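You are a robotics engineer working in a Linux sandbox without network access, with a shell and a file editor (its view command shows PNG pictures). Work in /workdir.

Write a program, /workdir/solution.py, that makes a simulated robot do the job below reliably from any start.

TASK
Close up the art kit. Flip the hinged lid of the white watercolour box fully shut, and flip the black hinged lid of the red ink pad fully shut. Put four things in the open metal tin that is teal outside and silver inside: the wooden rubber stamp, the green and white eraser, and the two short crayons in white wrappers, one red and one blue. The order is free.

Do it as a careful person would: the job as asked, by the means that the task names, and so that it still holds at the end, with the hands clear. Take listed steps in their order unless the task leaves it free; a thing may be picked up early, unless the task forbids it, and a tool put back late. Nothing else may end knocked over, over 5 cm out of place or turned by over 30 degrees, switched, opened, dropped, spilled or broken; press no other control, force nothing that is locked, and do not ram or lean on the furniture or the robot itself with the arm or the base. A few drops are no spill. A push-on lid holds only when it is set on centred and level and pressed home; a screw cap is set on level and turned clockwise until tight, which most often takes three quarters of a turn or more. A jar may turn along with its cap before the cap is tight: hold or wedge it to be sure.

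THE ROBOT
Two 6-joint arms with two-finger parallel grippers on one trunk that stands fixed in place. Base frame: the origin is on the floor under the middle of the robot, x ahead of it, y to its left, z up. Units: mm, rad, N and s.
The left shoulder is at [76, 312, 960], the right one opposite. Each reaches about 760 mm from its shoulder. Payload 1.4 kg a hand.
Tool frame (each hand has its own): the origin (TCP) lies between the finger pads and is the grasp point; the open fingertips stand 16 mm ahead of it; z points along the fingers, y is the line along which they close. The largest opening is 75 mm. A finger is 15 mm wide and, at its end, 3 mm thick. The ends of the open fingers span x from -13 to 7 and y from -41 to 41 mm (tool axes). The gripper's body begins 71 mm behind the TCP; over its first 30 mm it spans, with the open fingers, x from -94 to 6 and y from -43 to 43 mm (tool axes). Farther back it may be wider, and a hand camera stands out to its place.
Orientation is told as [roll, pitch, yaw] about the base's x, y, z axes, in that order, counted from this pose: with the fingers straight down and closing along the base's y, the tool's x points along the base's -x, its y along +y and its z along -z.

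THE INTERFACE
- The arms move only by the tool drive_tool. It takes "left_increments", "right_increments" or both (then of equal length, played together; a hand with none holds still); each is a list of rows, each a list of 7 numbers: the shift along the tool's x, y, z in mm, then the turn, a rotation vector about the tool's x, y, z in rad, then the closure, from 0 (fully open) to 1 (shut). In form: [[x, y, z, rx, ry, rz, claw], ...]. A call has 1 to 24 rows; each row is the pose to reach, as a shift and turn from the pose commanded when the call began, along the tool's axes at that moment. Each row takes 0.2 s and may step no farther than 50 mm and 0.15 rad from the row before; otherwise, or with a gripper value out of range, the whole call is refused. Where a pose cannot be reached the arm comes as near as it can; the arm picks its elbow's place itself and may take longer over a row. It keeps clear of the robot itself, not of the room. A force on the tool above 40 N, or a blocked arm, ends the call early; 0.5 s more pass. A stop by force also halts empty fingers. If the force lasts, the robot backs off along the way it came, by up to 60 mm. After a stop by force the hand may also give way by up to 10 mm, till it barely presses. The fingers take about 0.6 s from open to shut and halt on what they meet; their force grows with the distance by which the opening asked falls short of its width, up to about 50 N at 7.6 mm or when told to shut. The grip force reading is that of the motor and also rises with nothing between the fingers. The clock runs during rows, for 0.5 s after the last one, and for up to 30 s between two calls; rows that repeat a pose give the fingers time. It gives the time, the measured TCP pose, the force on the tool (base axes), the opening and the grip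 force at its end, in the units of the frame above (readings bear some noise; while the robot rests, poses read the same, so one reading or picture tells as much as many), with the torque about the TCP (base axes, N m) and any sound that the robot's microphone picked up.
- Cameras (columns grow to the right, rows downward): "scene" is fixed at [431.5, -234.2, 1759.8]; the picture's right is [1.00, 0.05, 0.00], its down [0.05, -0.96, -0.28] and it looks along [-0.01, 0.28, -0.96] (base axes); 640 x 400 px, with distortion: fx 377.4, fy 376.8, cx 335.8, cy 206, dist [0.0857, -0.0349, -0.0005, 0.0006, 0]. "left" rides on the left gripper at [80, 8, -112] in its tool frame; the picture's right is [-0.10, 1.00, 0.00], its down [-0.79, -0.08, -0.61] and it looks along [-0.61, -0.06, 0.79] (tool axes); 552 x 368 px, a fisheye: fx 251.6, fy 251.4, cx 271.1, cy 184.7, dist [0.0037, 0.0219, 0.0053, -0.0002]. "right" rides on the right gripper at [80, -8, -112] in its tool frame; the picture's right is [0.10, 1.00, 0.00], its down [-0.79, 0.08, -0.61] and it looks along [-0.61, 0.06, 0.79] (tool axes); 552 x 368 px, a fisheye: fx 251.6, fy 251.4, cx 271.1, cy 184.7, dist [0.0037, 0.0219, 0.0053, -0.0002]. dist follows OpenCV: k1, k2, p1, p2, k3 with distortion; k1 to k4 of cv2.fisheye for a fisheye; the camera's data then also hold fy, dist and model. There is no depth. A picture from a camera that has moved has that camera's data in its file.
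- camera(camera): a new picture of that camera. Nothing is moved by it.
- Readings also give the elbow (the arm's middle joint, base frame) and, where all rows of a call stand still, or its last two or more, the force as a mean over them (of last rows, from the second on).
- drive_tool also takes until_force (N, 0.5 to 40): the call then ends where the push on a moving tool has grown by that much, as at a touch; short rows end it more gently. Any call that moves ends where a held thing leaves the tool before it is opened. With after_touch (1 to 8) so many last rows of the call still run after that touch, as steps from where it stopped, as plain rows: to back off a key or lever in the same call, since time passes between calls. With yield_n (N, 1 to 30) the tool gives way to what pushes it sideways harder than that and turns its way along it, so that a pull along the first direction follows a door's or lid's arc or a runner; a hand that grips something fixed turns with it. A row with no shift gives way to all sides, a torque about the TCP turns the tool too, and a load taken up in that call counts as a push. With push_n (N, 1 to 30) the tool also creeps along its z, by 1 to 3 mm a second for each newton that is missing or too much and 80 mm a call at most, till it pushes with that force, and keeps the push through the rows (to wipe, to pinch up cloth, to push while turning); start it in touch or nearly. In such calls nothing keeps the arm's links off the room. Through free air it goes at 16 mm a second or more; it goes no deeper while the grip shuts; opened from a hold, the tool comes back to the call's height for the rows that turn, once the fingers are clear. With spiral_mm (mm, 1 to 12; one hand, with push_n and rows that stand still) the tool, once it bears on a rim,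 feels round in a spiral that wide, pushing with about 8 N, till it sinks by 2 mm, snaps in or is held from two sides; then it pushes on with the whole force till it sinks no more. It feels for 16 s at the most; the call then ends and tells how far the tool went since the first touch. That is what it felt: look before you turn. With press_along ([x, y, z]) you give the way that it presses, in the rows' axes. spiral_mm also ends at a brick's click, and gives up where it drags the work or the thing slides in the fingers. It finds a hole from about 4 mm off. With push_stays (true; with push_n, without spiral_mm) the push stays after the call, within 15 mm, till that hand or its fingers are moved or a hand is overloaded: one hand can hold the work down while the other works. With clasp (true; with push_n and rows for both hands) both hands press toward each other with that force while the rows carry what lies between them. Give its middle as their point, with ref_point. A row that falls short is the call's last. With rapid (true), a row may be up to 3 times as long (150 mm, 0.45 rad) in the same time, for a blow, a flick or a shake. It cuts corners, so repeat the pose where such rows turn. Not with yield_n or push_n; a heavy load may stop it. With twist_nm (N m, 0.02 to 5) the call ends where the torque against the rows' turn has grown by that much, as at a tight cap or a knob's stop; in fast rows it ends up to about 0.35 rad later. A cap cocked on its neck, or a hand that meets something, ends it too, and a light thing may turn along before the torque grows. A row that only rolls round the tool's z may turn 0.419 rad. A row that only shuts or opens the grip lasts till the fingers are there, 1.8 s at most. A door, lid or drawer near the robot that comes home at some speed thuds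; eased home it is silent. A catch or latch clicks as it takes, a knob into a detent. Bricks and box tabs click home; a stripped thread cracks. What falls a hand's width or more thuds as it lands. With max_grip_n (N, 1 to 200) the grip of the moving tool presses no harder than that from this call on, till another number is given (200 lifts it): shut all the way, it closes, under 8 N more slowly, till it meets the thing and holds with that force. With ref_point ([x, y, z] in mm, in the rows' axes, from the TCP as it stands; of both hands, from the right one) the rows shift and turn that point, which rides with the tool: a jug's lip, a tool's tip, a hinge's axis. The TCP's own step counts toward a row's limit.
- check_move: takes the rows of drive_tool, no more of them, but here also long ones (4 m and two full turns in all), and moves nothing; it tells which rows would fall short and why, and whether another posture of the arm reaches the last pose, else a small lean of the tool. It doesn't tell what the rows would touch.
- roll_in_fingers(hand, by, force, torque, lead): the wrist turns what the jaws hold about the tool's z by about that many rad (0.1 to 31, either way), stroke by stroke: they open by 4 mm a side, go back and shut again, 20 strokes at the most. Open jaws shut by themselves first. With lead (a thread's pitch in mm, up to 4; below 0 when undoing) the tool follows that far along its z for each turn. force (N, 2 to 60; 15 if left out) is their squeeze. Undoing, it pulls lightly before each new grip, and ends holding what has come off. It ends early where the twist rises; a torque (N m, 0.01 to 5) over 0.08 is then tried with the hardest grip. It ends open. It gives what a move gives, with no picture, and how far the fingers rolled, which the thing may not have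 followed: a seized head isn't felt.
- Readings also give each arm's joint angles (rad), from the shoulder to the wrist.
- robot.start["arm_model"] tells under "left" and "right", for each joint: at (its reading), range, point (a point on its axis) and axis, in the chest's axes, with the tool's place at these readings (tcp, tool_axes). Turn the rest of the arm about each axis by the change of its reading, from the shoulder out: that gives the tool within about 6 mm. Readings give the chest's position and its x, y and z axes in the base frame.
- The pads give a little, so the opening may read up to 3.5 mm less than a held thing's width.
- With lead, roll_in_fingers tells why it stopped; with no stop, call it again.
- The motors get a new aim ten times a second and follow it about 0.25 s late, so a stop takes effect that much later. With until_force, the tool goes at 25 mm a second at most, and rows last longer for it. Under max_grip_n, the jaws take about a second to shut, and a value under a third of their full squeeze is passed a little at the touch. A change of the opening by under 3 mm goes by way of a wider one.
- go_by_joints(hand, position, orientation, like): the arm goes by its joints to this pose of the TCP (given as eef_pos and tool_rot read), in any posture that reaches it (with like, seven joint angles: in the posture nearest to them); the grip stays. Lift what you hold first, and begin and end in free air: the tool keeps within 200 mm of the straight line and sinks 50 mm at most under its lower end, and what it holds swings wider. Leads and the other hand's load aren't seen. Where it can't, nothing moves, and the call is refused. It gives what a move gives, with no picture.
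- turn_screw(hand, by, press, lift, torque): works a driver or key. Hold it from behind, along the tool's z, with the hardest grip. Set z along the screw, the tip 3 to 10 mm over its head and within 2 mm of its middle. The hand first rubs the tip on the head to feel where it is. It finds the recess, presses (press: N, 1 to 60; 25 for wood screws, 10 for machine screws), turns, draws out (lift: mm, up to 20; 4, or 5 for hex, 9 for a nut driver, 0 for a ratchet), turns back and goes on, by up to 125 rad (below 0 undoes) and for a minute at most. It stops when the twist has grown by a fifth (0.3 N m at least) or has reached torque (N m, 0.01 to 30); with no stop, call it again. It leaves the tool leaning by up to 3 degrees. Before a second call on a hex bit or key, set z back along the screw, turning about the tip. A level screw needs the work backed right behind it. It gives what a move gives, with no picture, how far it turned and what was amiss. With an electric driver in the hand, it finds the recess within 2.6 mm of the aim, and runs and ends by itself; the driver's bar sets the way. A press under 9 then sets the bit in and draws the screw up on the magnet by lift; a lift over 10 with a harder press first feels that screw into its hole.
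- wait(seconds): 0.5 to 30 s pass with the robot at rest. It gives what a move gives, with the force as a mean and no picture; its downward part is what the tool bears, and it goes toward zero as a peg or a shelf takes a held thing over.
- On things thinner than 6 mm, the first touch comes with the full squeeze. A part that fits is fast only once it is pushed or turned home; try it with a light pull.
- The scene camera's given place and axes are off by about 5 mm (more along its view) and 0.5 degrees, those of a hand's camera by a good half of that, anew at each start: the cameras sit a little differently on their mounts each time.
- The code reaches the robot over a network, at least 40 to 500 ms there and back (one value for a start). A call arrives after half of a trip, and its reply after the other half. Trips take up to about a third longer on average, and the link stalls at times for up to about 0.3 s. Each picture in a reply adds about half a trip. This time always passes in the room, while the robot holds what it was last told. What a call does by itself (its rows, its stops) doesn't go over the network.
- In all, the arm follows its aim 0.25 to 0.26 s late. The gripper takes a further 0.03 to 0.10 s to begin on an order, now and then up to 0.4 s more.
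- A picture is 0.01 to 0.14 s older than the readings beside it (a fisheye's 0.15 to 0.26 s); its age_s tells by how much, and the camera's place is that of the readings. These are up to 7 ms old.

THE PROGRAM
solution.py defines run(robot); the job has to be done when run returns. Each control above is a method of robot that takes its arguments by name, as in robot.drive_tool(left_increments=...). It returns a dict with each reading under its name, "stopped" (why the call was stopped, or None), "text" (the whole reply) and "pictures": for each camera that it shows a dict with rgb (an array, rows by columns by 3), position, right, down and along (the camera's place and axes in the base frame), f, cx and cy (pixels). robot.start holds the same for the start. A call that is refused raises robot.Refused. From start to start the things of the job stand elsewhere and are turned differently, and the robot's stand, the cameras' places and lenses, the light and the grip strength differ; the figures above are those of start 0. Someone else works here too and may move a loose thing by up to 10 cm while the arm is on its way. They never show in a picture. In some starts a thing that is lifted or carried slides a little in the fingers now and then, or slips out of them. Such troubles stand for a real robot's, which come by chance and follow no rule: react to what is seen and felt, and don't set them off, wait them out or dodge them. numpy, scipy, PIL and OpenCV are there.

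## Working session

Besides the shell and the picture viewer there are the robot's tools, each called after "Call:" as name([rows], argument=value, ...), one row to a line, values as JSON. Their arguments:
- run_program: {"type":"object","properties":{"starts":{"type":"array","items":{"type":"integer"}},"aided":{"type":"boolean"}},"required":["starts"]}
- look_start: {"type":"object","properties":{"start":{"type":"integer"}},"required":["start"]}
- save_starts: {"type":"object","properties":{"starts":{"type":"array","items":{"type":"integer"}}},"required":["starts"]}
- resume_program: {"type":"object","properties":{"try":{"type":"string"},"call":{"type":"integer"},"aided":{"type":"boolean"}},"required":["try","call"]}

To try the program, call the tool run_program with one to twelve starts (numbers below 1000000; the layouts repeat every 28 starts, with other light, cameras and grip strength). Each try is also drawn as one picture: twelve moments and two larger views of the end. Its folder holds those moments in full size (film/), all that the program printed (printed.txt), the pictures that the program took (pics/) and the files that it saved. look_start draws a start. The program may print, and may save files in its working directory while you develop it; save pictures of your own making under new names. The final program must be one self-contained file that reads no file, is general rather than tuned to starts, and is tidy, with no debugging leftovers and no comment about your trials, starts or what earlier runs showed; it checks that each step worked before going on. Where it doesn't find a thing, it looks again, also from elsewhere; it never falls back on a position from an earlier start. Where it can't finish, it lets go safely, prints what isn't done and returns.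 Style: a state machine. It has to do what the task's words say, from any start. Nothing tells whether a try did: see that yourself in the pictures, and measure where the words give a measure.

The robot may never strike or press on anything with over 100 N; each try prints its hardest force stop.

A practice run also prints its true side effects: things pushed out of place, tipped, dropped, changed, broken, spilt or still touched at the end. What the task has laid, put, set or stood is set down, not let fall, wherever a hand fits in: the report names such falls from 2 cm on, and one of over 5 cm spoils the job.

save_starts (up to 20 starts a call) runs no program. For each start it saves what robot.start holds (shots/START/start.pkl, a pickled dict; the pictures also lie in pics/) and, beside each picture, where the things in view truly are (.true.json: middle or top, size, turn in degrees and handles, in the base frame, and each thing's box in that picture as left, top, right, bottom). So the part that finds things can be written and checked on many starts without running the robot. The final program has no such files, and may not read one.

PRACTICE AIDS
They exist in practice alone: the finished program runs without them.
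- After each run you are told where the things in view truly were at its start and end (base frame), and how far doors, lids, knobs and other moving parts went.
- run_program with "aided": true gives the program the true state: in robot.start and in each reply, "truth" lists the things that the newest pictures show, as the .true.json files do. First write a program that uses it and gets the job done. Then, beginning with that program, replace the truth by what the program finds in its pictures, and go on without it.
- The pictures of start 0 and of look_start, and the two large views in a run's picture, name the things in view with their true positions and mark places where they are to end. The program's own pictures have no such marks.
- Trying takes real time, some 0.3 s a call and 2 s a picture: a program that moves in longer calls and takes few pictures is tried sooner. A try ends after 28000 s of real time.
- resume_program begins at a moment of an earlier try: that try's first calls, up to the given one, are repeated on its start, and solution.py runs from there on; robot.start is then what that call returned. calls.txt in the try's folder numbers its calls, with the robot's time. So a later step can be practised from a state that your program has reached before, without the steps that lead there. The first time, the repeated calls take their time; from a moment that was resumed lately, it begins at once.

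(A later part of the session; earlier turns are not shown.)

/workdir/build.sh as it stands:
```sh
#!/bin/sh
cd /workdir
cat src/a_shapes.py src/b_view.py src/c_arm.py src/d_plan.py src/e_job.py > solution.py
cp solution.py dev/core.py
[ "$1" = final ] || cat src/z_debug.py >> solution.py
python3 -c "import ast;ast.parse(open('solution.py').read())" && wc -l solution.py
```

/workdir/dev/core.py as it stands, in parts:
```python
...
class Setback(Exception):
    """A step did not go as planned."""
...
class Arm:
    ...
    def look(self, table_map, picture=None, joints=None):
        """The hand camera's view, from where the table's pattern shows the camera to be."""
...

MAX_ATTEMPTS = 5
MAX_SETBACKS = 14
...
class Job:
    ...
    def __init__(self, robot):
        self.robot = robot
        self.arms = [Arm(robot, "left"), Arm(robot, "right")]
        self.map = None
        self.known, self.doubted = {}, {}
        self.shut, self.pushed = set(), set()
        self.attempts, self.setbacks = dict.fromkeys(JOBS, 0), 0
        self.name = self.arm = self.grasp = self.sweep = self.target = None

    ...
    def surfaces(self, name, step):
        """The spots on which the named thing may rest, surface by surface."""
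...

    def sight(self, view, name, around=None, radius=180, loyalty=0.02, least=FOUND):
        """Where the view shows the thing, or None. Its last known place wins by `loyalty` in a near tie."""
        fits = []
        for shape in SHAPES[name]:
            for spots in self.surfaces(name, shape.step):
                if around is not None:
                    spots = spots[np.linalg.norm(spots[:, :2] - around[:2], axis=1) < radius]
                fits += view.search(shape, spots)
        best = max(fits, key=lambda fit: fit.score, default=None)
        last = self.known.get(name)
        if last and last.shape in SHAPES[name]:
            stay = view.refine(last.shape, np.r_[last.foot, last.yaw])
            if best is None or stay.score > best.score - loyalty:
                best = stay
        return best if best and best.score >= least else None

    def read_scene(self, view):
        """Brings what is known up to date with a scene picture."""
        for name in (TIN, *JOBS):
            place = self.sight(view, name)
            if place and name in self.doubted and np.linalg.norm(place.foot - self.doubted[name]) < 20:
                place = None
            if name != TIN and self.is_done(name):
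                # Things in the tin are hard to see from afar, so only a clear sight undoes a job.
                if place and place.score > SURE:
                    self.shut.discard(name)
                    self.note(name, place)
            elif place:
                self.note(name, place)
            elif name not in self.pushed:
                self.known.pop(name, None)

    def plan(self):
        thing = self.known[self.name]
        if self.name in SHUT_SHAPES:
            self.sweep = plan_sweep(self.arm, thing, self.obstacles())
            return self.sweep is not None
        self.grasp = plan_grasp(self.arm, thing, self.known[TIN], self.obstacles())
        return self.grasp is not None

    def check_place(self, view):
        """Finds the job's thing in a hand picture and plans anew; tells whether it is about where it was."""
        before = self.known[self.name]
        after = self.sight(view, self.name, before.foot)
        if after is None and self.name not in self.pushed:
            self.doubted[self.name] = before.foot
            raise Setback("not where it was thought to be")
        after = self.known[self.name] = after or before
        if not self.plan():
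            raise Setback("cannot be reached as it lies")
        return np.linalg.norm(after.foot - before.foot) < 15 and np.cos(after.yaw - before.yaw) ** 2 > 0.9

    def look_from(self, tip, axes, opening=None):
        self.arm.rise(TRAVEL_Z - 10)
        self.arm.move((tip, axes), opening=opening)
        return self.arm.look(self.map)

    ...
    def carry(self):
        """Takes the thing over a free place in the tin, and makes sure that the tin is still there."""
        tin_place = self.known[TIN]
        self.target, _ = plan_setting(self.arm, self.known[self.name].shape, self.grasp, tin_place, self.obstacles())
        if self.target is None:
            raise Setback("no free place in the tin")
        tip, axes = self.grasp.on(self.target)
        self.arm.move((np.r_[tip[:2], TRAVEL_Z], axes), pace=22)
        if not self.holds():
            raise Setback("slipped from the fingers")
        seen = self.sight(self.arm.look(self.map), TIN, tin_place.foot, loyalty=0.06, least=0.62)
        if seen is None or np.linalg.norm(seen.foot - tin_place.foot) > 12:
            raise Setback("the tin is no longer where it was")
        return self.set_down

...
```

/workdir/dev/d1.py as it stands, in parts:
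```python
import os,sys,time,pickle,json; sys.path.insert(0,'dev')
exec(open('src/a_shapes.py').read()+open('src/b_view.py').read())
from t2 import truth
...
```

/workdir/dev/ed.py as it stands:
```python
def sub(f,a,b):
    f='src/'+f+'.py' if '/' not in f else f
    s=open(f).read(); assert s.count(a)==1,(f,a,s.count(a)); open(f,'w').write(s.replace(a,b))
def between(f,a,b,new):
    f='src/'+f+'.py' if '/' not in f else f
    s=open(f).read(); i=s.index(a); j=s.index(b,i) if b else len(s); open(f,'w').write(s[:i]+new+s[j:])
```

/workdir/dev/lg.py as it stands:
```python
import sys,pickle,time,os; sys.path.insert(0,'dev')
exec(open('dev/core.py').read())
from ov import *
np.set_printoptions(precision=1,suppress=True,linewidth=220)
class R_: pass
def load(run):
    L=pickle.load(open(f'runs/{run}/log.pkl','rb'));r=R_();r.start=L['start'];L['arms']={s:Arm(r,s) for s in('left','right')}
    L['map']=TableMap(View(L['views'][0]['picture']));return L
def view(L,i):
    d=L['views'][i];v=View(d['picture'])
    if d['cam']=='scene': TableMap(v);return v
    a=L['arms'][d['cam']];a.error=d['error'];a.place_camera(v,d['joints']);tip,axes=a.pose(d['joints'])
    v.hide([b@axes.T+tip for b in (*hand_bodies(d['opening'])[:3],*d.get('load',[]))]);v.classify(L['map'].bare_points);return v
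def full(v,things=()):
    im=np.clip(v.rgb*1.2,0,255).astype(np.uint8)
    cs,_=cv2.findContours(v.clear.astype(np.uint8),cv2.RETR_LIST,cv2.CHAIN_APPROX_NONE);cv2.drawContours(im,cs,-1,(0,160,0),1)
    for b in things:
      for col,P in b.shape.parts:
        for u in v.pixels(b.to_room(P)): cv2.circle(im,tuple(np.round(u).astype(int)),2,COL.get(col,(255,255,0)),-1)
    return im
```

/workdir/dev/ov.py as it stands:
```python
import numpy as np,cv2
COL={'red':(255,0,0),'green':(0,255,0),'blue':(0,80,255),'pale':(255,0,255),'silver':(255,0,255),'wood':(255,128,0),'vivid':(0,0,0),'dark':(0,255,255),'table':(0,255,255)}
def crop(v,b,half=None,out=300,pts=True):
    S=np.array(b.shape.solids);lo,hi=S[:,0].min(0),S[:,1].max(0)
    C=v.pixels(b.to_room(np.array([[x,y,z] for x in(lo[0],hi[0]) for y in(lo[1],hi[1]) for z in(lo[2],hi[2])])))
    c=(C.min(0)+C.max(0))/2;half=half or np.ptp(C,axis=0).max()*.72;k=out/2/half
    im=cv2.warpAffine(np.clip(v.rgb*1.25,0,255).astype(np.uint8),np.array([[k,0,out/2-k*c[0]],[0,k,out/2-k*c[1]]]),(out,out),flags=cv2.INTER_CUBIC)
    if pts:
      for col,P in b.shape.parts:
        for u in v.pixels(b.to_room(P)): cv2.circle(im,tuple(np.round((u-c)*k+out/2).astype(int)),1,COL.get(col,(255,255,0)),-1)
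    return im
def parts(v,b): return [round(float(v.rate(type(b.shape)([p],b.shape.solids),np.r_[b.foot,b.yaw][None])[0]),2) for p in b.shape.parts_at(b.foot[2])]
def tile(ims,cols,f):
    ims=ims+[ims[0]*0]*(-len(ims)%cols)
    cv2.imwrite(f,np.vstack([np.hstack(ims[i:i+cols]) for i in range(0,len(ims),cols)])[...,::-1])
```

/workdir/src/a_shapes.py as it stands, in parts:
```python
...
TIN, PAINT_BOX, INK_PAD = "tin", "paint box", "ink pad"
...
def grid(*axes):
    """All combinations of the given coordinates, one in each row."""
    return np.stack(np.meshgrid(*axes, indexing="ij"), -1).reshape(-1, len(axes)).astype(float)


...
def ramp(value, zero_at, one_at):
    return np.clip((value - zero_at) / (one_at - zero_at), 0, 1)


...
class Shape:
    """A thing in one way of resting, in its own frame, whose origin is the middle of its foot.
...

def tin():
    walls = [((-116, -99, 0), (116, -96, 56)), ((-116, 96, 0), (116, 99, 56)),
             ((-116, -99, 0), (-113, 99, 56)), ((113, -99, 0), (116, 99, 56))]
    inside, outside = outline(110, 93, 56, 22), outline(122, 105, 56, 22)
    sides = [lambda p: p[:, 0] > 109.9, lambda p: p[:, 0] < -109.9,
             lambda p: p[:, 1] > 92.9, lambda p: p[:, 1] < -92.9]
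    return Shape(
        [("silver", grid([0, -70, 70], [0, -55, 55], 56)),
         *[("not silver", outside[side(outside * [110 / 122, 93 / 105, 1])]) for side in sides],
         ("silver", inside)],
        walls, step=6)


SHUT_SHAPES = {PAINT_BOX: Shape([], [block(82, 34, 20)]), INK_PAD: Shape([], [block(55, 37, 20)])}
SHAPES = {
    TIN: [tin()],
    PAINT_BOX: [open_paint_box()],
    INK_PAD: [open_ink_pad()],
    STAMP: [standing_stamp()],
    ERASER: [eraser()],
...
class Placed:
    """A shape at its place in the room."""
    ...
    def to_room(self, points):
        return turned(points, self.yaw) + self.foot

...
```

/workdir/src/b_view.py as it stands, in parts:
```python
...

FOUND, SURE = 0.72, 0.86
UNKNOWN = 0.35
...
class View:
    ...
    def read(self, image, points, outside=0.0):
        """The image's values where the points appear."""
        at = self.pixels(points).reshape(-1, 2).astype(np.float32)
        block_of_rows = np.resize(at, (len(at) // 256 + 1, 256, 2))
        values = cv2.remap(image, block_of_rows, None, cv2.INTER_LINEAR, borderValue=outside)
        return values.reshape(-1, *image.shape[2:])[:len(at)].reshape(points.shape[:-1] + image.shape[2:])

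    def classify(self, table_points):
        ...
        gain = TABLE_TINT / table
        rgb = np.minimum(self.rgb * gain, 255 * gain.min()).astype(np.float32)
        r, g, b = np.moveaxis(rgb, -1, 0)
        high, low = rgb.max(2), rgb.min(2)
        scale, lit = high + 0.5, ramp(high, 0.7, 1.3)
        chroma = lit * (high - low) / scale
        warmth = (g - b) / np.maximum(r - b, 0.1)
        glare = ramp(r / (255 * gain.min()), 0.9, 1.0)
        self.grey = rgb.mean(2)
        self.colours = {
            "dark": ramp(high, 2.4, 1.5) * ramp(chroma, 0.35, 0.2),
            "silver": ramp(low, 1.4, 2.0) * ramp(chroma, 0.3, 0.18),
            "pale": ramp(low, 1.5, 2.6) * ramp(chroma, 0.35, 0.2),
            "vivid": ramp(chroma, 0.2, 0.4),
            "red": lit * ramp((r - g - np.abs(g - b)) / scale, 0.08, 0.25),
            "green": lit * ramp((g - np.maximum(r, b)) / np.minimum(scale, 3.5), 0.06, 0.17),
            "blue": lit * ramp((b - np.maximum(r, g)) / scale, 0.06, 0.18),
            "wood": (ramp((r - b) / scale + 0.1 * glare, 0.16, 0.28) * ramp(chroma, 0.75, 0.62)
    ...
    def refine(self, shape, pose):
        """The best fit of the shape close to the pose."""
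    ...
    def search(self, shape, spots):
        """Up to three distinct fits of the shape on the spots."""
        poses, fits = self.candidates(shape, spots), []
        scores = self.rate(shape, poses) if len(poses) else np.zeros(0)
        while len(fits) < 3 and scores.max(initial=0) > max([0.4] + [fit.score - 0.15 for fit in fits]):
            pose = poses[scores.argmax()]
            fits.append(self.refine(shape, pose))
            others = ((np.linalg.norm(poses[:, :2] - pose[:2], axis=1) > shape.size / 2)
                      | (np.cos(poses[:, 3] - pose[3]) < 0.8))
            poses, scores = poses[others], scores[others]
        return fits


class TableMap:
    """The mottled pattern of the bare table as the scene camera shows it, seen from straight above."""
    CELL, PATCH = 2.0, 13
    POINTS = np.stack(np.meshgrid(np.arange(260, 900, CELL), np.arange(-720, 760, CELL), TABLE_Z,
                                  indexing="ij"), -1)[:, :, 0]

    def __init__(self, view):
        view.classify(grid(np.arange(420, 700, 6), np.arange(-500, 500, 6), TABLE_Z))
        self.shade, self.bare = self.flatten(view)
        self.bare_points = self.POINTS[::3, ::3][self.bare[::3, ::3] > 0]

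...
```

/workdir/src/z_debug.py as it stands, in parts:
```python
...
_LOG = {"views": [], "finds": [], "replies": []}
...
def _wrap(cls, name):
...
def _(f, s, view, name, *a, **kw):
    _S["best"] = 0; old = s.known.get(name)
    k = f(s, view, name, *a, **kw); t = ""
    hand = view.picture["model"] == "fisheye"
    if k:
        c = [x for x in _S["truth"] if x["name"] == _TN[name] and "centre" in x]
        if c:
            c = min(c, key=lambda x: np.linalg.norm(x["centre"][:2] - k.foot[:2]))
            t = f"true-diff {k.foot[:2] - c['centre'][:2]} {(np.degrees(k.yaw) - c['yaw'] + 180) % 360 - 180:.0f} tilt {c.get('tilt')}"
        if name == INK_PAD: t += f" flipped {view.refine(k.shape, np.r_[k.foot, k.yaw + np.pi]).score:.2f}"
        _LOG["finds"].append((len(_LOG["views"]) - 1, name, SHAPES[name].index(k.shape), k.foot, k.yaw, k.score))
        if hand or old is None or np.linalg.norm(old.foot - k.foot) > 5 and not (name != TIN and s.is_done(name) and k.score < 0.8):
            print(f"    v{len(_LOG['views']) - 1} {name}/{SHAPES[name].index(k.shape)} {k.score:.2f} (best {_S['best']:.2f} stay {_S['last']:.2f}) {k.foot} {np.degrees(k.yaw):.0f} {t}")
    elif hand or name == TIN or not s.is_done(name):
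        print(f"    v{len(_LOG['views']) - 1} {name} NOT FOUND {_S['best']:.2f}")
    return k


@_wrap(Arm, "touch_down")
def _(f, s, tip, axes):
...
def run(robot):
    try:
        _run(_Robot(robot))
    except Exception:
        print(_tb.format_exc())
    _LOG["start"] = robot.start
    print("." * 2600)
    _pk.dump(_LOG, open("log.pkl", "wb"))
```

```bash
cd /workdir && export OMP_NUM_THREADS=1 OPENBLAS_NUM_THREADS=1 && PYTHONPATH=dev python3 - <<'E'
from ed import *
sub('b_view',"        self.grey = rgb.mean(2)\n","        self.grey, self.whiteness = rgb.mean(2), low\n")
sub('b_view','''        return fits


''','''        return fits

    def shows_rim(self, tin_place):
        """Whether bright edges run where the tin's rim is thought to be."""
        high, low = (spread(self.whiteness, np.ones((5, 5))) for spread in (cv2.dilate, cv2.erode))
        edges = ramp(high / (low + 0.1), 1.2, 1.5) * ramp(high, 1.3, 1.8)
        shares = []
        for side in tin_sides(115, 98, 8):
            lines = tin_place.to_room(side[:, None, 3:-3] if False else side)
        return shares


''')
between('b_view',"        shares = []\n        for side in tin_sides","class TableMap",'''        shares = []
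        for sides in zip(*(tin_sides(offset, 8) for offset in range(-8, 9))):
            lines = tin_place.to_room(np.array(sides))
            seen = self.read(self.clear, lines)
            if seen[8].sum() >= 7:
                shares.append(((self.read(edges, lines) * seen).sum(1) / (seen.sum(1) + 1e-6)).max())
        return len(shares) < 2 or np.mean(shares) > 0.85


''')
between('a_shapes',"def tin():","SHUT_SHAPES =",'''def tin_sides(offset, step):
    """Points along the four sides of the tin's rim, `offset` outside it."""
    xs, ys = np.arange(-96, 97, step), np.arange(-80, 81, step)
    return ([grid(xs, side * (98 + offset), 56) for side in (-1, 1)]
            + [grid(side * (115 + offset), ys, 56) for side in (-1, 1)])


def tin():
    walls = [((-116, -99, 0), (116, -96, 56)), ((-116, 96, 0), (116, 99, 56)),
             ((-116, -99, 0), (-113, 99, 56)), ((113, -99, 0), (116, 99, 56))]
    return Shape(
        [("silver", grid([0, -70, 70], [0, -55, 55], 56)),
         *[("not silver", side) for side in tin_sides(7, 16)],
         ("silver", np.vstack(tin_sides(-5, 16)))],
        walls, step=6)


''')
between('e_job',"    def sight(self","    def read_scene",'''    def sight(self, view, name, around=None, radius=180, loyalty=0.02):
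        """Where the view shows the thing, or None. Its last known place wins by `loyalty` in a near tie."""
        last, fits = self.known.get(name), []
        stay = last and last.shape in SHAPES[name] and view.refine(last.shape, np.r_[last.foot, last.yaw])
        if stay and stay.score > PERFECT:
            return stay
        for shape in SHAPES[name]:
            for spots in self.surfaces(name, shape.step):
                if around is not None:
                    spots = spots[np.linalg.norm(spots[:, :2] - around[:2], axis=1) < radius]
                fits += view.search(shape, spots)
        best = max(filter(None, [stay, *fits]), key=lambda fit: fit.score + loyalty * (fit is stay), default=None)
        return best if best and best.score >= FOUND else None

''')
sub('b_view',"FOUND, SURE = 0.72, 0.86","FOUND, SURE, PERFECT = 0.72, 0.86, 0.96")
between('e_job',"        after = self.known[self.name] = after or before","    def look_from",'''        after = self.known[self.name] = after or before
        shift, turn = np.linalg.norm(after.foot - before.foot), after.yaw - before.yaw
        if after.shape is before.shape and shift < 5 and np.cos(turn) > 0.995:
            return True
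        if not self.plan():
            raise Setback("cannot be reached as it lies")
        return shift < 15 and np.cos(turn) ** 2 > 0.9

''')
between('e_job',"        seen = self.sight(self.arm.look(self.map), TIN","        return self.set_down",'''        if not self.arm.look(self.map).shows_rim(tin_place) and self.name not in self.turned_back:
            self.turned_back.add(self.name)
            raise Setback("the tin seems to have moved")
''')
sub('e_job',"self.shut, self.pushed = set(), set()","self.shut, self.pushed, self.turned_back = set(), set(), set()")
sub('e_job',"MAX_ATTEMPTS = 5","MAX_ATTEMPTS = 6")
sub('z_debug','    print("." * 2600)\n','')
sub('z_debug','''        if hand or old is None''','''        if hand or old is None''')
sub('z_debug','''@_wrap(Arm, "touch_down")''','''@_wrap(View, "shows_rim")
def _(f, s, t):
    o = f(s, t)
    if not o: print(f"    v{len(_LOG['views']) - 1} RIM NOT SEEN")
    return o


@_wrap(Arm, "touch_down")''')
sub('z_debug','''    _LOG["start"] = robot.start
''','''    _LOG["start"] = robot.start
    print(" " * 2600)
''')
E
./build.sh; N=tin python3 dev/d1.py $(seq 0 27) | awk '{printf "%s | ", $0; if (NR%3==0) print ""}'; cat > dev/v6.py <<'E'
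from lg import *
L=load('010_start5');V=L['views']
for i,d in enumerate(V):
    if d['state']!='carry': continue
    f=[x for x in L['finds'] if x[1]==TIN and x[0]<i and V[x[0]]['state']!='carry'][-1]
    t=Placed(SHAPES[TIN][0],f[3],f[4]);v=view(L,i);print(i,v.shows_rim(t),v.shows_rim(Placed(t.shape,t.foot+[20,20,0],t.yaw)))
E
python3 dev/v6.py
```

```text
1265 solution.py
0 tin 0.97/0.69   4,  5,   0 1s | 1 tin 0.95/0.74   3, -5,   0 1s | 2 tin 1.00/0.65 -12,  3,  -0 1s | 
3 tin 0.99/0.69   4, -4,  -0 1s | 4 tin 0.72/0.72 244,461,  26 1s | 5 tin 1.00/0.69   5,  3,   1 1s | 
6 tin 1.00/0.74  -3,-12,  -0 1s | 7 tin 0.91/0.69  -8,  9,   0 1s | 8 tin 1.00/0.69  -4, -4,   0 1s | 
9 tin 1.00/0.70   4, -9,   0 1s | 10 tin 1.00/0.75  12,  3,  -0 1s | 11 tin 1.00/0.72  -3,  3,   0 1s | 
12 tin 1.00/0.72 -10, -6,   0 1s | 13 tin 0.97/0.71  -5,  1,   0 1s | 14 tin 0.99/0.67  -0, 12,  -0 1s | 
15 tin 1.00/0.71   7, 14,  -0 1s | 16 tin 1.00/0.68 -10,  9,   0 1s | 17 tin 0.98/0.68 -13, -1,   0 1s | 
18 tin 1.00/0.75  -1, -1,  -0 1s | 19 tin 1.00/0.77   4,  6,   0 1s | 20 tin 0.98/0.70  -2, -6,   1 1s | 
21 tin 1.00/0.66  11,  3,   0 1s | 22 tin 1.00/0.69   1, -1,   0 1s | 23 tin 0.99/0.71  -3, -4,  -1 1s | 
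24 tin 0.96/0.69 -15, -6,  -0 1s | 25 tin 1.00/0.69  12,  1,  -0 1s | 26 tin 0.99/0.72   4, -7,   0 1s | 
27 tin 1.00/0.69  -3, -3,  -0 1s | 5 True False
16 True False
27 True False
36 True False
40 True False
44 True False
48 True False
```

Call:
run_program(starts=[5], aided=true)

```text
start 5: the program ran to its end; ended at 296 s after 143 calls; force stops 0; side effects: none; picture: runs/011_start5/film.png
truly, at the start (base frame, mm): paint box lid middle [629.0, 270.0, 792.0], turned to 95.0 degrees (shut 0.0, open 180.0); ink pad lid middle [630.0, -258.0, 793.0], turned to 100.1 degrees (shut 0.0, open 180.0); rubber stamp middle [476.0, 193.0, 784.0], turned -29.0 degrees; tin top [587.0, 16.0, 754.0], turned -96.0 degrees; eraser middle [627.0, -199.0, 756.0], turned 124.0 degrees; crayon middle [495.0, 463.0, 754.0], turned -92.0 degrees; crayon middle [452.0, -258.0, 754.0], turned 47.0 degrees; pencil tin middle [587.0, 16.0, 778.0], turned -96.0 degrees; box of watercolours middle [586.0, 270.0, 756.0], turned -90.0 degrees
truly, at the end (base frame, mm): paint box lid middle [586.0, 270.0, 764.0], turned to -0.0 degrees (shut 0.0, open 180.0); ink pad lid middle [633.0, -309.0, 764.0], turned to -0.0 degrees (shut 0.0, open 180.0); rubber stamp middle [548.0, 79.0, 788.0], turned -52.0 degrees; tin top [587.0, 16.0, 754.0], turned -96.0 degrees; eraser middle [538.0, -37.0, 760.0], turned 175.0 degrees; crayon middle [555.0, 5.0, 758.0], turned 130.0 degrees; crayon middle [625.0, -36.0, 758.0], turned 40.0 degrees
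truly, parts that move: paint box lid turns from 0 (shut) to 180 (open) degrees: 95 at the start, -0 to 95 on the way, -0 at the end; ink pad lid turns from 0 (shut) to 180 (open) degrees: 100.1 at the start, -0 to 100.1 on the way, -0 at the end; swatch book cover turns from 0 (shut) to 185 (open) degrees: -0 at the start, -0 to -0 on the way, -0 at the end
```

```bash
cd /workdir && python3 dev/sm.py 011
```

```text
== 011_start5
{v2 red crayon NOT FOUND 0.69}
stamp@3: sta .99(4,2) sta .99(4,2) g[-20 0 2.4] w21.6 T-4.0 sta .99(3,1) red .72(6,1)
paint @26: pai .99(2,2) {thud} T3.2 {v10 red crayon NOT FOUND 0.69}
blue c@40: blu 1(4,5) blu 1(4,6) g[-20 0 88.4] T4.5 w6.9 T4.1 blu 1(8,2) {v15 red crayon NOT FOUND 0.70}
ink pa@65: ink .99(7,3) fl.83 {thud} T-4.6 red .74(6,1)
eraser@80: era 1(6,4) era 1(6,5) g[-20 8 -55.4] T-2.6 w22.2 T-3.3 era 1(6,4) {v23 red crayon NOT FOUND 0.70} SEARCH@106 {v24 red crayon NOT FOUND 0.66} {v25 red crayon NOT FOUND 0.64} {v26 red crayon NOT FOUND 0.69} red 1(7,3)
red cr@115: red .99(8,5) red 1(8,5) g[-30 -0 47.] T-4.6 w6.9 T-1.8 red .99(5,5) red .80(62,47) END t=295 cpu=61 {Both lids are shut and all four things are in the tin.} {}
```

```bash
cd /workdir && ls && wc -l src/*.py && cat build.sh && cat src/a_shapes.py
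```

```text
build.sh
dev
pics
runs
shots
solution.py
src
start0
  218 src/a_shapes.py
  202 src/b_view.py
  269 src/c_arm.py
  133 src/d_plan.py
  322 src/e_job.py
  121 src/z_debug.py
 1265 total
#!/bin/sh
cd /workdir
cat src/a_shapes.py src/b_view.py src/c_arm.py src/d_plan.py src/e_job.py > solution.py
cp solution.py dev/core.py
[ "$1" = final ] || cat src/z_debug.py >> solution.py
python3 -c "import ast;ast.parse(open('solution.py').read())" && wc -l solution.py
"""Closes up the art kit: shuts the paint box and the ink pad and puts four things in the tin.

Things are found by matching coloured 3D shapes to the pictures. The scene camera gives a map of
the table; each hand picture is matched to the table's pattern on that map, which tells where the
hand truly is. Lengths are in mm and angles in rad, in the base frame as the map shows it.
"""
from contextlib import suppress
from dataclasses import dataclass
from functools import lru_cache
from itertools import product

import cv2
import numpy as np
from scipy.spatial.transform import Rotation

TABLE_Z = 750.0
WORK_AREA = ((280.0, 715.0), (-620.0, 660.0))
UP = np.array([0.0, 0.0, 1.0])

TIN, PAINT_BOX, INK_PAD = "tin", "paint box", "ink pad"
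STAMP, ERASER, BLUE_CRAYON, RED_CRAYON = "stamp", "eraser", "blue crayon", "red crayon"
LOOSE_THINGS = (STAMP, ERASER, BLUE_CRAYON, RED_CRAYON)
JOBS = (STAMP, PAINT_BOX, BLUE_CRAYON, INK_PAD, ERASER, RED_CRAYON)


# ---------------------------------------------------------------------------------- geometry

def grid(*axes):
    """All combinations of the given coordinates, one in each row."""
    return np.stack(np.meshgrid(*axes, indexing="ij"), -1).reshape(-1, len(axes)).astype(float)


def outline(half_x, half_y, z, step):
    """Points along the sides of a level rectangle."""
    xs, ys = (np.linspace(-h, h, int(2 * h / step) + 3)[1:-1] for h in (half_x, half_y))
    return np.vstack([grid(xs, [-half_y, half_y], z), grid([-half_x, half_x], ys, z)])


def circle(radius, z, count=16):
    angles = np.linspace(0, 2 * np.pi, count, endpoint=False)
    return np.c_[radius * np.cos(angles), radius * np.sin(angles), np.full(count, z)]


def turned(points, yaw):
    """The points turned about the vertical; yaw broadcasts against them."""
    x, y, z = np.moveaxis(np.asarray(points, float), -1, 0)
    c, s = np.cos(yaw), np.sin(yaw)
    return np.stack(np.broadcast_arrays(c * x - s * y, s * x + c * y, z), -1)


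def ramp(value, zero_at, one_at):
    return np.clip((value - zero_at) / (one_at - zero_at), 0, 1)


# ------------------------------------------------------------------------------------ shapes

@dataclass(frozen=True)
class Grip:
    """How a shape is taken: across its y axis, at `middle` over its foot, with the fingertips
    `depth` beyond that. The grasp may shift along x, and come from `turns` directions."""
    width: float
    middle: float
    depth: float
    shifts: tuple = (0.0,)
    turns: int = 2


@dataclass(frozen=True)
class Lid:
    """A lid hinged along x at y = hinge; it is pushed at `radius` from the hinge."""
    hinge: float
    radius: float


@dataclass(frozen=True, eq=False)
class Shape:
    """A thing in one way of resting, in its own frame, whose origin is the middle of its foot.

    parts: (colour, points) that a picture must show; the first point of the first part seeds the
    search. solids: boxes (low corner, high corner) that it fills. step: the search's spacing.
    """
    parts: list
    solids: list
    step: float = 4.0
    grip: Grip = None
    lid: Lid = None

    @property
    def size(self):
        return np.abs(np.array(self.solids)[..., :2]).max()

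    def parts_at(self, height):
        """The parts that count when the foot is at this height."""
        return [part for part in self.parts if part[0] != "table" or height < TABLE_Z + 1]


def block(half_x, half_y, top, bottom=0.0):
    return (-half_x, -half_y, bottom), (half_x, half_y, top)


def crayon(colour):
    return Shape(
        [(colour, grid([35, 33, 38, 41], [0, -1, 1], 4)),
         ("pale", grid(np.linspace(-36, 26, 9), [-2, 2], 4)),
         (colour, grid([-44, -42], [-1.5, 1.5], 4)),
         ("not " + colour, np.vstack([grid([-52, 52], [-3, 0, 3], 4),
                                      grid([-43, 34, 42], [-9, 9], 4)])),
         ("table", grid(np.linspace(-36, 30, 8), [-8.5, 8.5], 4))],
        [block(46, 4, 8)], step=2, grip=Grip(8, 4, 4, shifts=(0, -12, 12, -22, 22)))


def eraser():
    return Shape(
        [("green", grid([-10, -26, -18, -3, 4], [-7.5, 7.5], 12)),
         ("pale", grid([12, 20, 28], [-8, 0, 8], 12)),
         ("not green", np.vstack([outline(35, 15, 12, 8), grid([12, 20], [-7, 7], 12)])),
         ("table", outline(35, 15, [0, 12], 8))],
        [block(31, 11, 12)], step=3, grip=Grip(22, 6, 6, shifts=(0, -10, 10)))


def standing_stamp():
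    return Shape(
        [("wood", np.vstack([circle(0, 57, 1), circle(9.5, 57)])),
         ("wood", outline(23, 9, 16, 6)),
         ("not wood", circle(17, 57)),
         ("not wood", outline(30, 16.5, [4, 16], 7)),
         ("table", outline(33, 19, 8, 9))],
        [block(26, 12.5, 17), block(7, 7, 46, 17), block(12, 12, 68, 45)],
        step=3, grip=Grip(25, 57, 27, turns=12))


def open_lid(half_x, hinge, length, tilt):
    """A lid that stands `tilt` past upright, as a stack of slices."""
    heights = np.linspace(0, length, 5)
    return [((-half_x, hinge + low * tilt, 8 + low), (half_x, hinge + 11 + high * tilt, 8 + high))
            for low, high in zip(heights, heights[1:])]


def open_paint_box():
    pans = np.linspace(-62.5, 62.5, 6)

    def pan(columns, rows):
        return (grid(pans[columns], rows, 12)[:, None] + grid([0, -7, 7], [0, -8, 8], 0)).reshape(-1, 3)

    return Shape(
        [("red", pan([2], -14.5)),
         ("blue", pan([5], -14.5)),
         ("green", pan([1, 2], 14.5)),
         ("vivid", pan([0, 1, 3, 4], [-14.5, 14.5])),
         ("pale", np.vstack([grid(np.linspace(-75, 75, 11), -30, 12),
                             grid([-78, 78], [-20, -10, 0, 10, 20], 12)])),
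         ("table", outline(88, 39, 12, 14))],
        [block(82, 33, 12), *open_lid(82, 33, 67, 0.09)],
        step=5, lid=Lid(hinge=34, radius=54))


def open_ink_pad():
    along = np.linspace(-47, 47, 7)
    lid = np.vstack([grid(along, 41 + 0.18 * h, 8 + h) for h in (12, 26, 40, 52)])
    return Shape(
        [("red", grid([0, -24, 24, -48, 48], [-18, -28, -9, 0, 9, 18, 28], 12)),
         ("not red", outline(56, 37, 12, 10)),
         ("black", lid),
         ("table", outline(64, 44, 12, 14))],
        [block(55, 36, 12), *open_lid(55, 36, 72, 0.18)],
        step=4, lid=Lid(hinge=36, radius=58))


def tin_sides(offset, step):
    """Points along the four sides of the tin's rim, `offset` outside it."""
    xs, ys = np.arange(-96, 97, step), np.arange(-80, 81, step)
    return ([grid(xs, side * (98 + offset), 56) for side in (-1, 1)]
            + [grid(side * (115 + offset), ys, 56) for side in (-1, 1)])


def tin():
    walls = [((-116, -99, 0), (116, -96, 56)), ((-116, 96, 0), (116, 99, 56)),
             ((-116, -99, 0), (-113, 99, 56)), ((113, -99, 0), (116, 99, 56))]
    return Shape(
        [("silver", grid([0, -70, 70], [0, -55, 55], 56)),
         *[("not silver", side) for side in tin_sides(7, 16)],
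         ("silver", np.vstack(tin_sides(-5, 16)))],
        walls, step=6)


SHUT_SHAPES = {PAINT_BOX: Shape([], [block(82, 34, 20)]), INK_PAD: Shape([], [block(55, 37, 20)])}
SHAPES = {
    TIN: [tin()],
    PAINT_BOX: [open_paint_box()],
    INK_PAD: [open_ink_pad()],
    STAMP: [standing_stamp()],
    ERASER: [eraser()],
    BLUE_CRAYON: [crayon("blue")],
    RED_CRAYON: [crayon("red")],
}


@dataclass
class Placed:
    """A shape at its place in the room."""
    shape: Shape
    foot: np.ndarray
    yaw: float
    score: float = 1.0

    def to_room(self, points):
        return turned(points, self.yaw) + self.foot

    def to_own(self, points):
        return turned(points - self.foot, -self.yaw)

    def distance(self, points):
        """How near the points (last axis but one) come to the thing."""
        own = self.to_own(points)[..., None, :]
        low, high = np.moveaxis(np.array(self.shape.solids, float), 1, 0)
        return np.linalg.norm(np.maximum(np.maximum(low - own, own - high), 0), axis=-1).min((-1, -2))
```

```bash
cd /workdir && cat src/b_view.py
```

```text
# ------------------------------------------------------------------------------------ seeing

FOUND, SURE, PERFECT = 0.72, 0.86, 0.96
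UNKNOWN = 0.35
TABLE_TINT = np.array([1.03, 0.975, 0.995])


class View:
    """A picture that can be read at points of the room."""

    def __init__(self, picture):
        self.picture = picture
        self.rgb = picture["rgb"].astype(np.float32)
        self.position = np.array(picture["position"], float)
        self.axes = np.array([picture["right"], picture["down"], picture["along"]], float).T
        self.clear = np.ones(self.rgb.shape[:2], np.float32)
        self.colours = {}

    def pixels(self, points):
        picture, k = self.picture, self.picture["dist"]
        x, y, z = np.moveaxis((points - self.position) @ self.axes, -1, 0)
        if picture["model"] == "fisheye":
            radius = np.hypot(x, y) + 1e-9
            angle = np.minimum(np.arctan2(radius, z), 1.6)
            scale = angle * np.polyval([*k[::-1], 1], angle ** 2) / radius
            u, v = x * scale, y * scale
        else:
            x, y = x / z, y / z
            r2 = x * x + y * y
            scale = np.polyval([k[4], k[1], k[0], 1], np.minimum(r2, 1.5))
            u = x * scale + 2 * k[2] * x * y + k[3] * (r2 + 2 * x * x)
            v = y * scale + 2 * k[3] * x * y + k[2] * (r2 + 2 * y * y)
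        return np.stack([picture["f"] * u + picture["cx"], picture["fy"] * v + picture["cy"]], -1)

    def hide(self, bodies):
        """Marks as unseen what the given point clouds cover, and the lens's dark corners."""
        rows, columns = np.indices(self.clear.shape)
        off_centre = np.hypot(columns - self.picture["cx"], rows - self.picture["cy"])
        self.clear[off_centre > 1.1 * self.picture["f"]] = 0
        for body in bodies:
            cv2.fillConvexPoly(self.clear, cv2.convexHull(self.pixels(body).astype(np.int32)), 0)
        self.clear = cv2.erode(self.clear, np.ones((13, 13)))

    def read(self, image, points, outside=0.0):
        """The image's values where the points appear."""
        at = self.pixels(points).reshape(-1, 2).astype(np.float32)
        block_of_rows = np.resize(at, (len(at) // 256 + 1, 256, 2))
        values = cv2.remap(image, block_of_rows, None, cv2.INTER_LINEAR, borderValue=outside)
        return values.reshape(-1, *image.shape[2:])[:len(at)].reshape(points.shape[:-1] + image.shape[2:])

    def classify(self, table_points):
        """Sorts the pixels into colours, taking the bare table as the measure of light and cast."""
        seen = table_points[self.read(self.clear, table_points) > 0.99]
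        samples = self.read(self.rgb, seen) if len(seen) > 50 else self.rgb[self.clear > 0]
        grey = samples.mean(1)
        level = np.percentile(grey, 35)
        table = samples[np.abs(grey - level) <= 0.35 * level].mean(0) + 1e-3
        gain = TABLE_TINT / table
        rgb = np.minimum(self.rgb * gain, 255 * gain.min()).astype(np.float32)
        r, g, b = np.moveaxis(rgb, -1, 0)
        high, low = rgb.max(2), rgb.min(2)
        scale, lit = high + 0.5, ramp(high, 0.7, 1.3)
        chroma = lit * (high - low) / scale
        warmth = (g - b) / np.maximum(r - b, 0.1)
        glare = ramp(r / (255 * gain.min()), 0.9, 1.0)
        self.grey, self.whiteness = rgb.mean(2), low
        self.colours = {
            "dark": ramp(high, 2.4, 1.5) * ramp(chroma, 0.35, 0.2),
            "silver": ramp(low, 1.4, 2.0) * ramp(chroma, 0.3, 0.18),
            "pale": ramp(low, 1.5, 2.6) * ramp(chroma, 0.35, 0.2),
            "vivid": ramp(chroma, 0.2, 0.4),
            "red": lit * ramp((r - g - np.abs(g - b)) / scale, 0.08, 0.25),
            "green": lit * ramp((g - np.maximum(r, b)) / np.minimum(scale, 3.5), 0.06, 0.17),
            "blue": lit * ramp((b - np.maximum(r, g)) / scale, 0.06, 0.18),
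            "wood": (ramp((r - b) / scale + 0.1 * glare, 0.16, 0.28) * ramp(chroma, 0.75, 0.62)
                     * ramp(r, 1.2, 1.9) * ramp(warmth, 0.2, 0.35) * ramp(warmth - glare, 0.9, 0.75)),
            "black": 0.5 * ramp(chroma, 0.4, 0.2) + 0.5 * ramp(rgb.mean(2), 0.9, 0.55),
        }
        self.plain = self.colours["dark"] * self.clear * (self.grey > 0.4)
        for name, share in list(self.colours.items()):
            for key, value in ((name, share), ("not " + name, 1 - share)):
                self.colours[key] = np.where(self.clear > 0, value, UNKNOWN).astype(np.float32)
        self.colours["table"] = self.colours["dark"]

    def rate(self, shape, poses):
        """For each pose (x, y, z, yaw), how well the shape's parts show their colours."""
        feet, yaws = poses[:, None, :3], poses[:, 3:]
        eye = turned(self.position - feet, -yaws)
        parts, scores = shape.parts_at(poses[0, 2]), np.ones(len(poses))
        low, high = np.array(shape.solids, float).transpose(1, 0, 2)[:, :, None, None]
        for colour, points in parts:
            places = turned(points, yaws) + feet
            values = self.read(self.colours[colour], places, UNKNOWN)
            weights = 0.15 + 0.85 * self.read(self.clear, places)
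            near, far = (low - points) / (eye - points + 1e-6), (high - points) / (eye - points + 1e-6)
            enter, leave = np.minimum(near, far).max(-1), np.maximum(near, far).min(-1)
            if colour == "table" or colour.startswith("not "):
                weights[(enter < leave).any(0)] = 0.02
            else:
                embedded = ((low < points) & (points < high)).all(-1).any(0)
                weights[((0 < enter) & (enter < leave)).any(0) & ~embedded] = 0.02
            scores *= (values * weights).sum(1) / weights.sum(1)
        return scores ** (1 / len(parts))

    def candidates(self, shape, spots):
        """The likeliest poses with the shape's seed over one of the spots, judged by a few points."""
        colour, seed = shape.parts[0][0], shape.parts[0][1][0]
        spots = spots[self.read(self.colours[colour], spots + seed[2] * UP) > UNKNOWN - 0.02]
        if not len(spots):
            return np.zeros((0, 4))
        found = []
        for yaw in np.arange(0, 2 * np.pi, 1.6 * shape.step / shape.size):
            feet, scores = spots - turned(seed * [1, 1, 0], yaw), np.ones(len(spots))
            for colour, points in shape.parts_at(spots[0, 2]):
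                few = turned(points[np.linspace(0, len(points) - 1, min(len(points), 9)).astype(int)], yaw)
                shares = self.read(self.colours[colour], feet[:, None] + few, UNKNOWN).mean(1)
                feet, scores = feet[shares > 0.2], (scores * shares)[shares > 0.2]
            best = np.argsort(-scores)[:20]
            found.append(np.c_[feet[best], np.full(len(best), yaw)])
        return np.vstack(found)

    def refine(self, shape, pose):
        """The best fit of the shape close to the pose."""
        for step in shape.step * np.array([0.8, 0.4, 0.3]):
            offsets = np.arange(-2, 3) * step
            near = pose + grid(offsets, offsets, 0, offsets / shape.size)
            scores = self.rate(shape, near)
            pose = np.average(near, axis=0, weights=np.exp((scores - scores.max()) * 100))
        return Placed(shape, pose[:3], pose[3], scores.max())

    def search(self, shape, spots):
        """Up to three distinct fits of the shape on the spots."""
        poses, fits = self.candidates(shape, spots), []
        scores = self.rate(shape, poses) if len(poses) else np.zeros(0)
        while len(fits) < 3 and scores.max(initial=0) > max([0.4] + [fit.score - 0.15 for fit in fits]):
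            pose = poses[scores.argmax()]
            fits.append(self.refine(shape, pose))
            others = ((np.linalg.norm(poses[:, :2] - pose[:2], axis=1) > shape.size / 2)
                      | (np.cos(poses[:, 3] - pose[3]) < 0.8))
            poses, scores = poses[others], scores[others]
        return fits

    def shows_rim(self, tin_place):
        """Whether bright edges run where the tin's rim is thought to be."""
        high, low = (spread(self.whiteness, np.ones((5, 5))) for spread in (cv2.dilate, cv2.erode))
        edges = ramp(high / (low + 0.1), 1.2, 1.5) * ramp(high, 1.3, 1.8)
        shares = []
        for sides in zip(*(tin_sides(offset, 8) for offset in range(-8, 9))):
            lines = tin_place.to_room(np.array(sides))
            seen = self.read(self.clear, lines)
            if seen[8].sum() >= 7:
                shares.append(((self.read(edges, lines) * seen).sum(1) / (seen.sum(1) + 1e-6)).max())
        return len(shares) < 2 or np.mean(shares) > 0.85


class TableMap:
    """The mottled pattern of the bare table as the scene camera shows it, seen from straight above."""
    CELL, PATCH = 2.0, 13
    POINTS = np.stack(np.meshgrid(np.arange(260, 900, CELL), np.arange(-720, 760, CELL), TABLE_Z,
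                                  indexing="ij"), -1)[:, :, 0]

    def __init__(self, view):
        view.classify(grid(np.arange(420, 700, 6), np.arange(-500, 500, 6), TABLE_Z))
        self.shade, self.bare = self.flatten(view)
        self.bare_points = self.POINTS[::3, ::3][self.bare[::3, ::3] > 0]

    def flatten(self, view):
        shade = np.log(view.read(cv2.GaussianBlur(view.grey, (0, 0), 0.8), self.POINTS) + 0.1)
        bare = view.read(cv2.erode(view.plain, np.ones((3, 3))), self.POINTS) > 0.8
        return shade, cv2.erode(bare.astype(np.float32), np.ones((5, 5)))

    @staticmethod
    def pattern(shade, bare):
        fine, broad = (cv2.GaussianBlur(shade * bare, (0, 0), s) / (cv2.GaussianBlur(bare, (0, 0), s) + 1e-4)
                       for s in (1.2, 7))
        return np.tanh(10 * (fine - broad) * bare)

    def matches(self, view, reach):
        """Where the view puts patches of the table, and how far from there the map has them."""
        view.classify(self.bare_points)
        shade, bare = self.flatten(view)
        known = self.bare
        if reach < 8:
            known = bare = bare * self.bare
        seen, mapped = self.pattern(shade, bare), self.pattern(self.shade, known)
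        half, wide = self.PATCH, self.PATCH + reach
        cover = cv2.blur(bare * self.bare, (2 * half + 1, 2 * half + 1))
        rays = self.POINTS - view.position
        usable = (cover > 0.5) & (np.linalg.norm(rays[..., :2], axis=-1) < -1.9 * rays[..., 2])
        places, shifts = [], []
        for i, j in np.argwhere(usable[wide:-wide:7, wide:-wide:7]) * 7 + wide:
            fit = cv2.matchTemplate(mapped[i - wide:i + wide + 1, j - wide:j + wide + 1],
                                    seen[i - half:i + half + 1, j - half:j + half + 1], cv2.TM_CCOEFF_NORMED)
            a, b = np.unravel_index(fit.argmax(), fit.shape)
            if fit[a, b] > 0.45 and 0 < a < 2 * reach and 0 < b < 2 * reach:
                peak = [(low - high) / (2 * (low - 2 * top + high) - 1e-9)
                        for low, top, high in (fit[a - 1:a + 2, b], fit[a, b - 1:b + 2])]
                places.append(self.POINTS[i, j])
                shifts.append((np.array([a, b]) - reach + peak) * self.CELL)
        return np.array(places), np.array(shifts)
```

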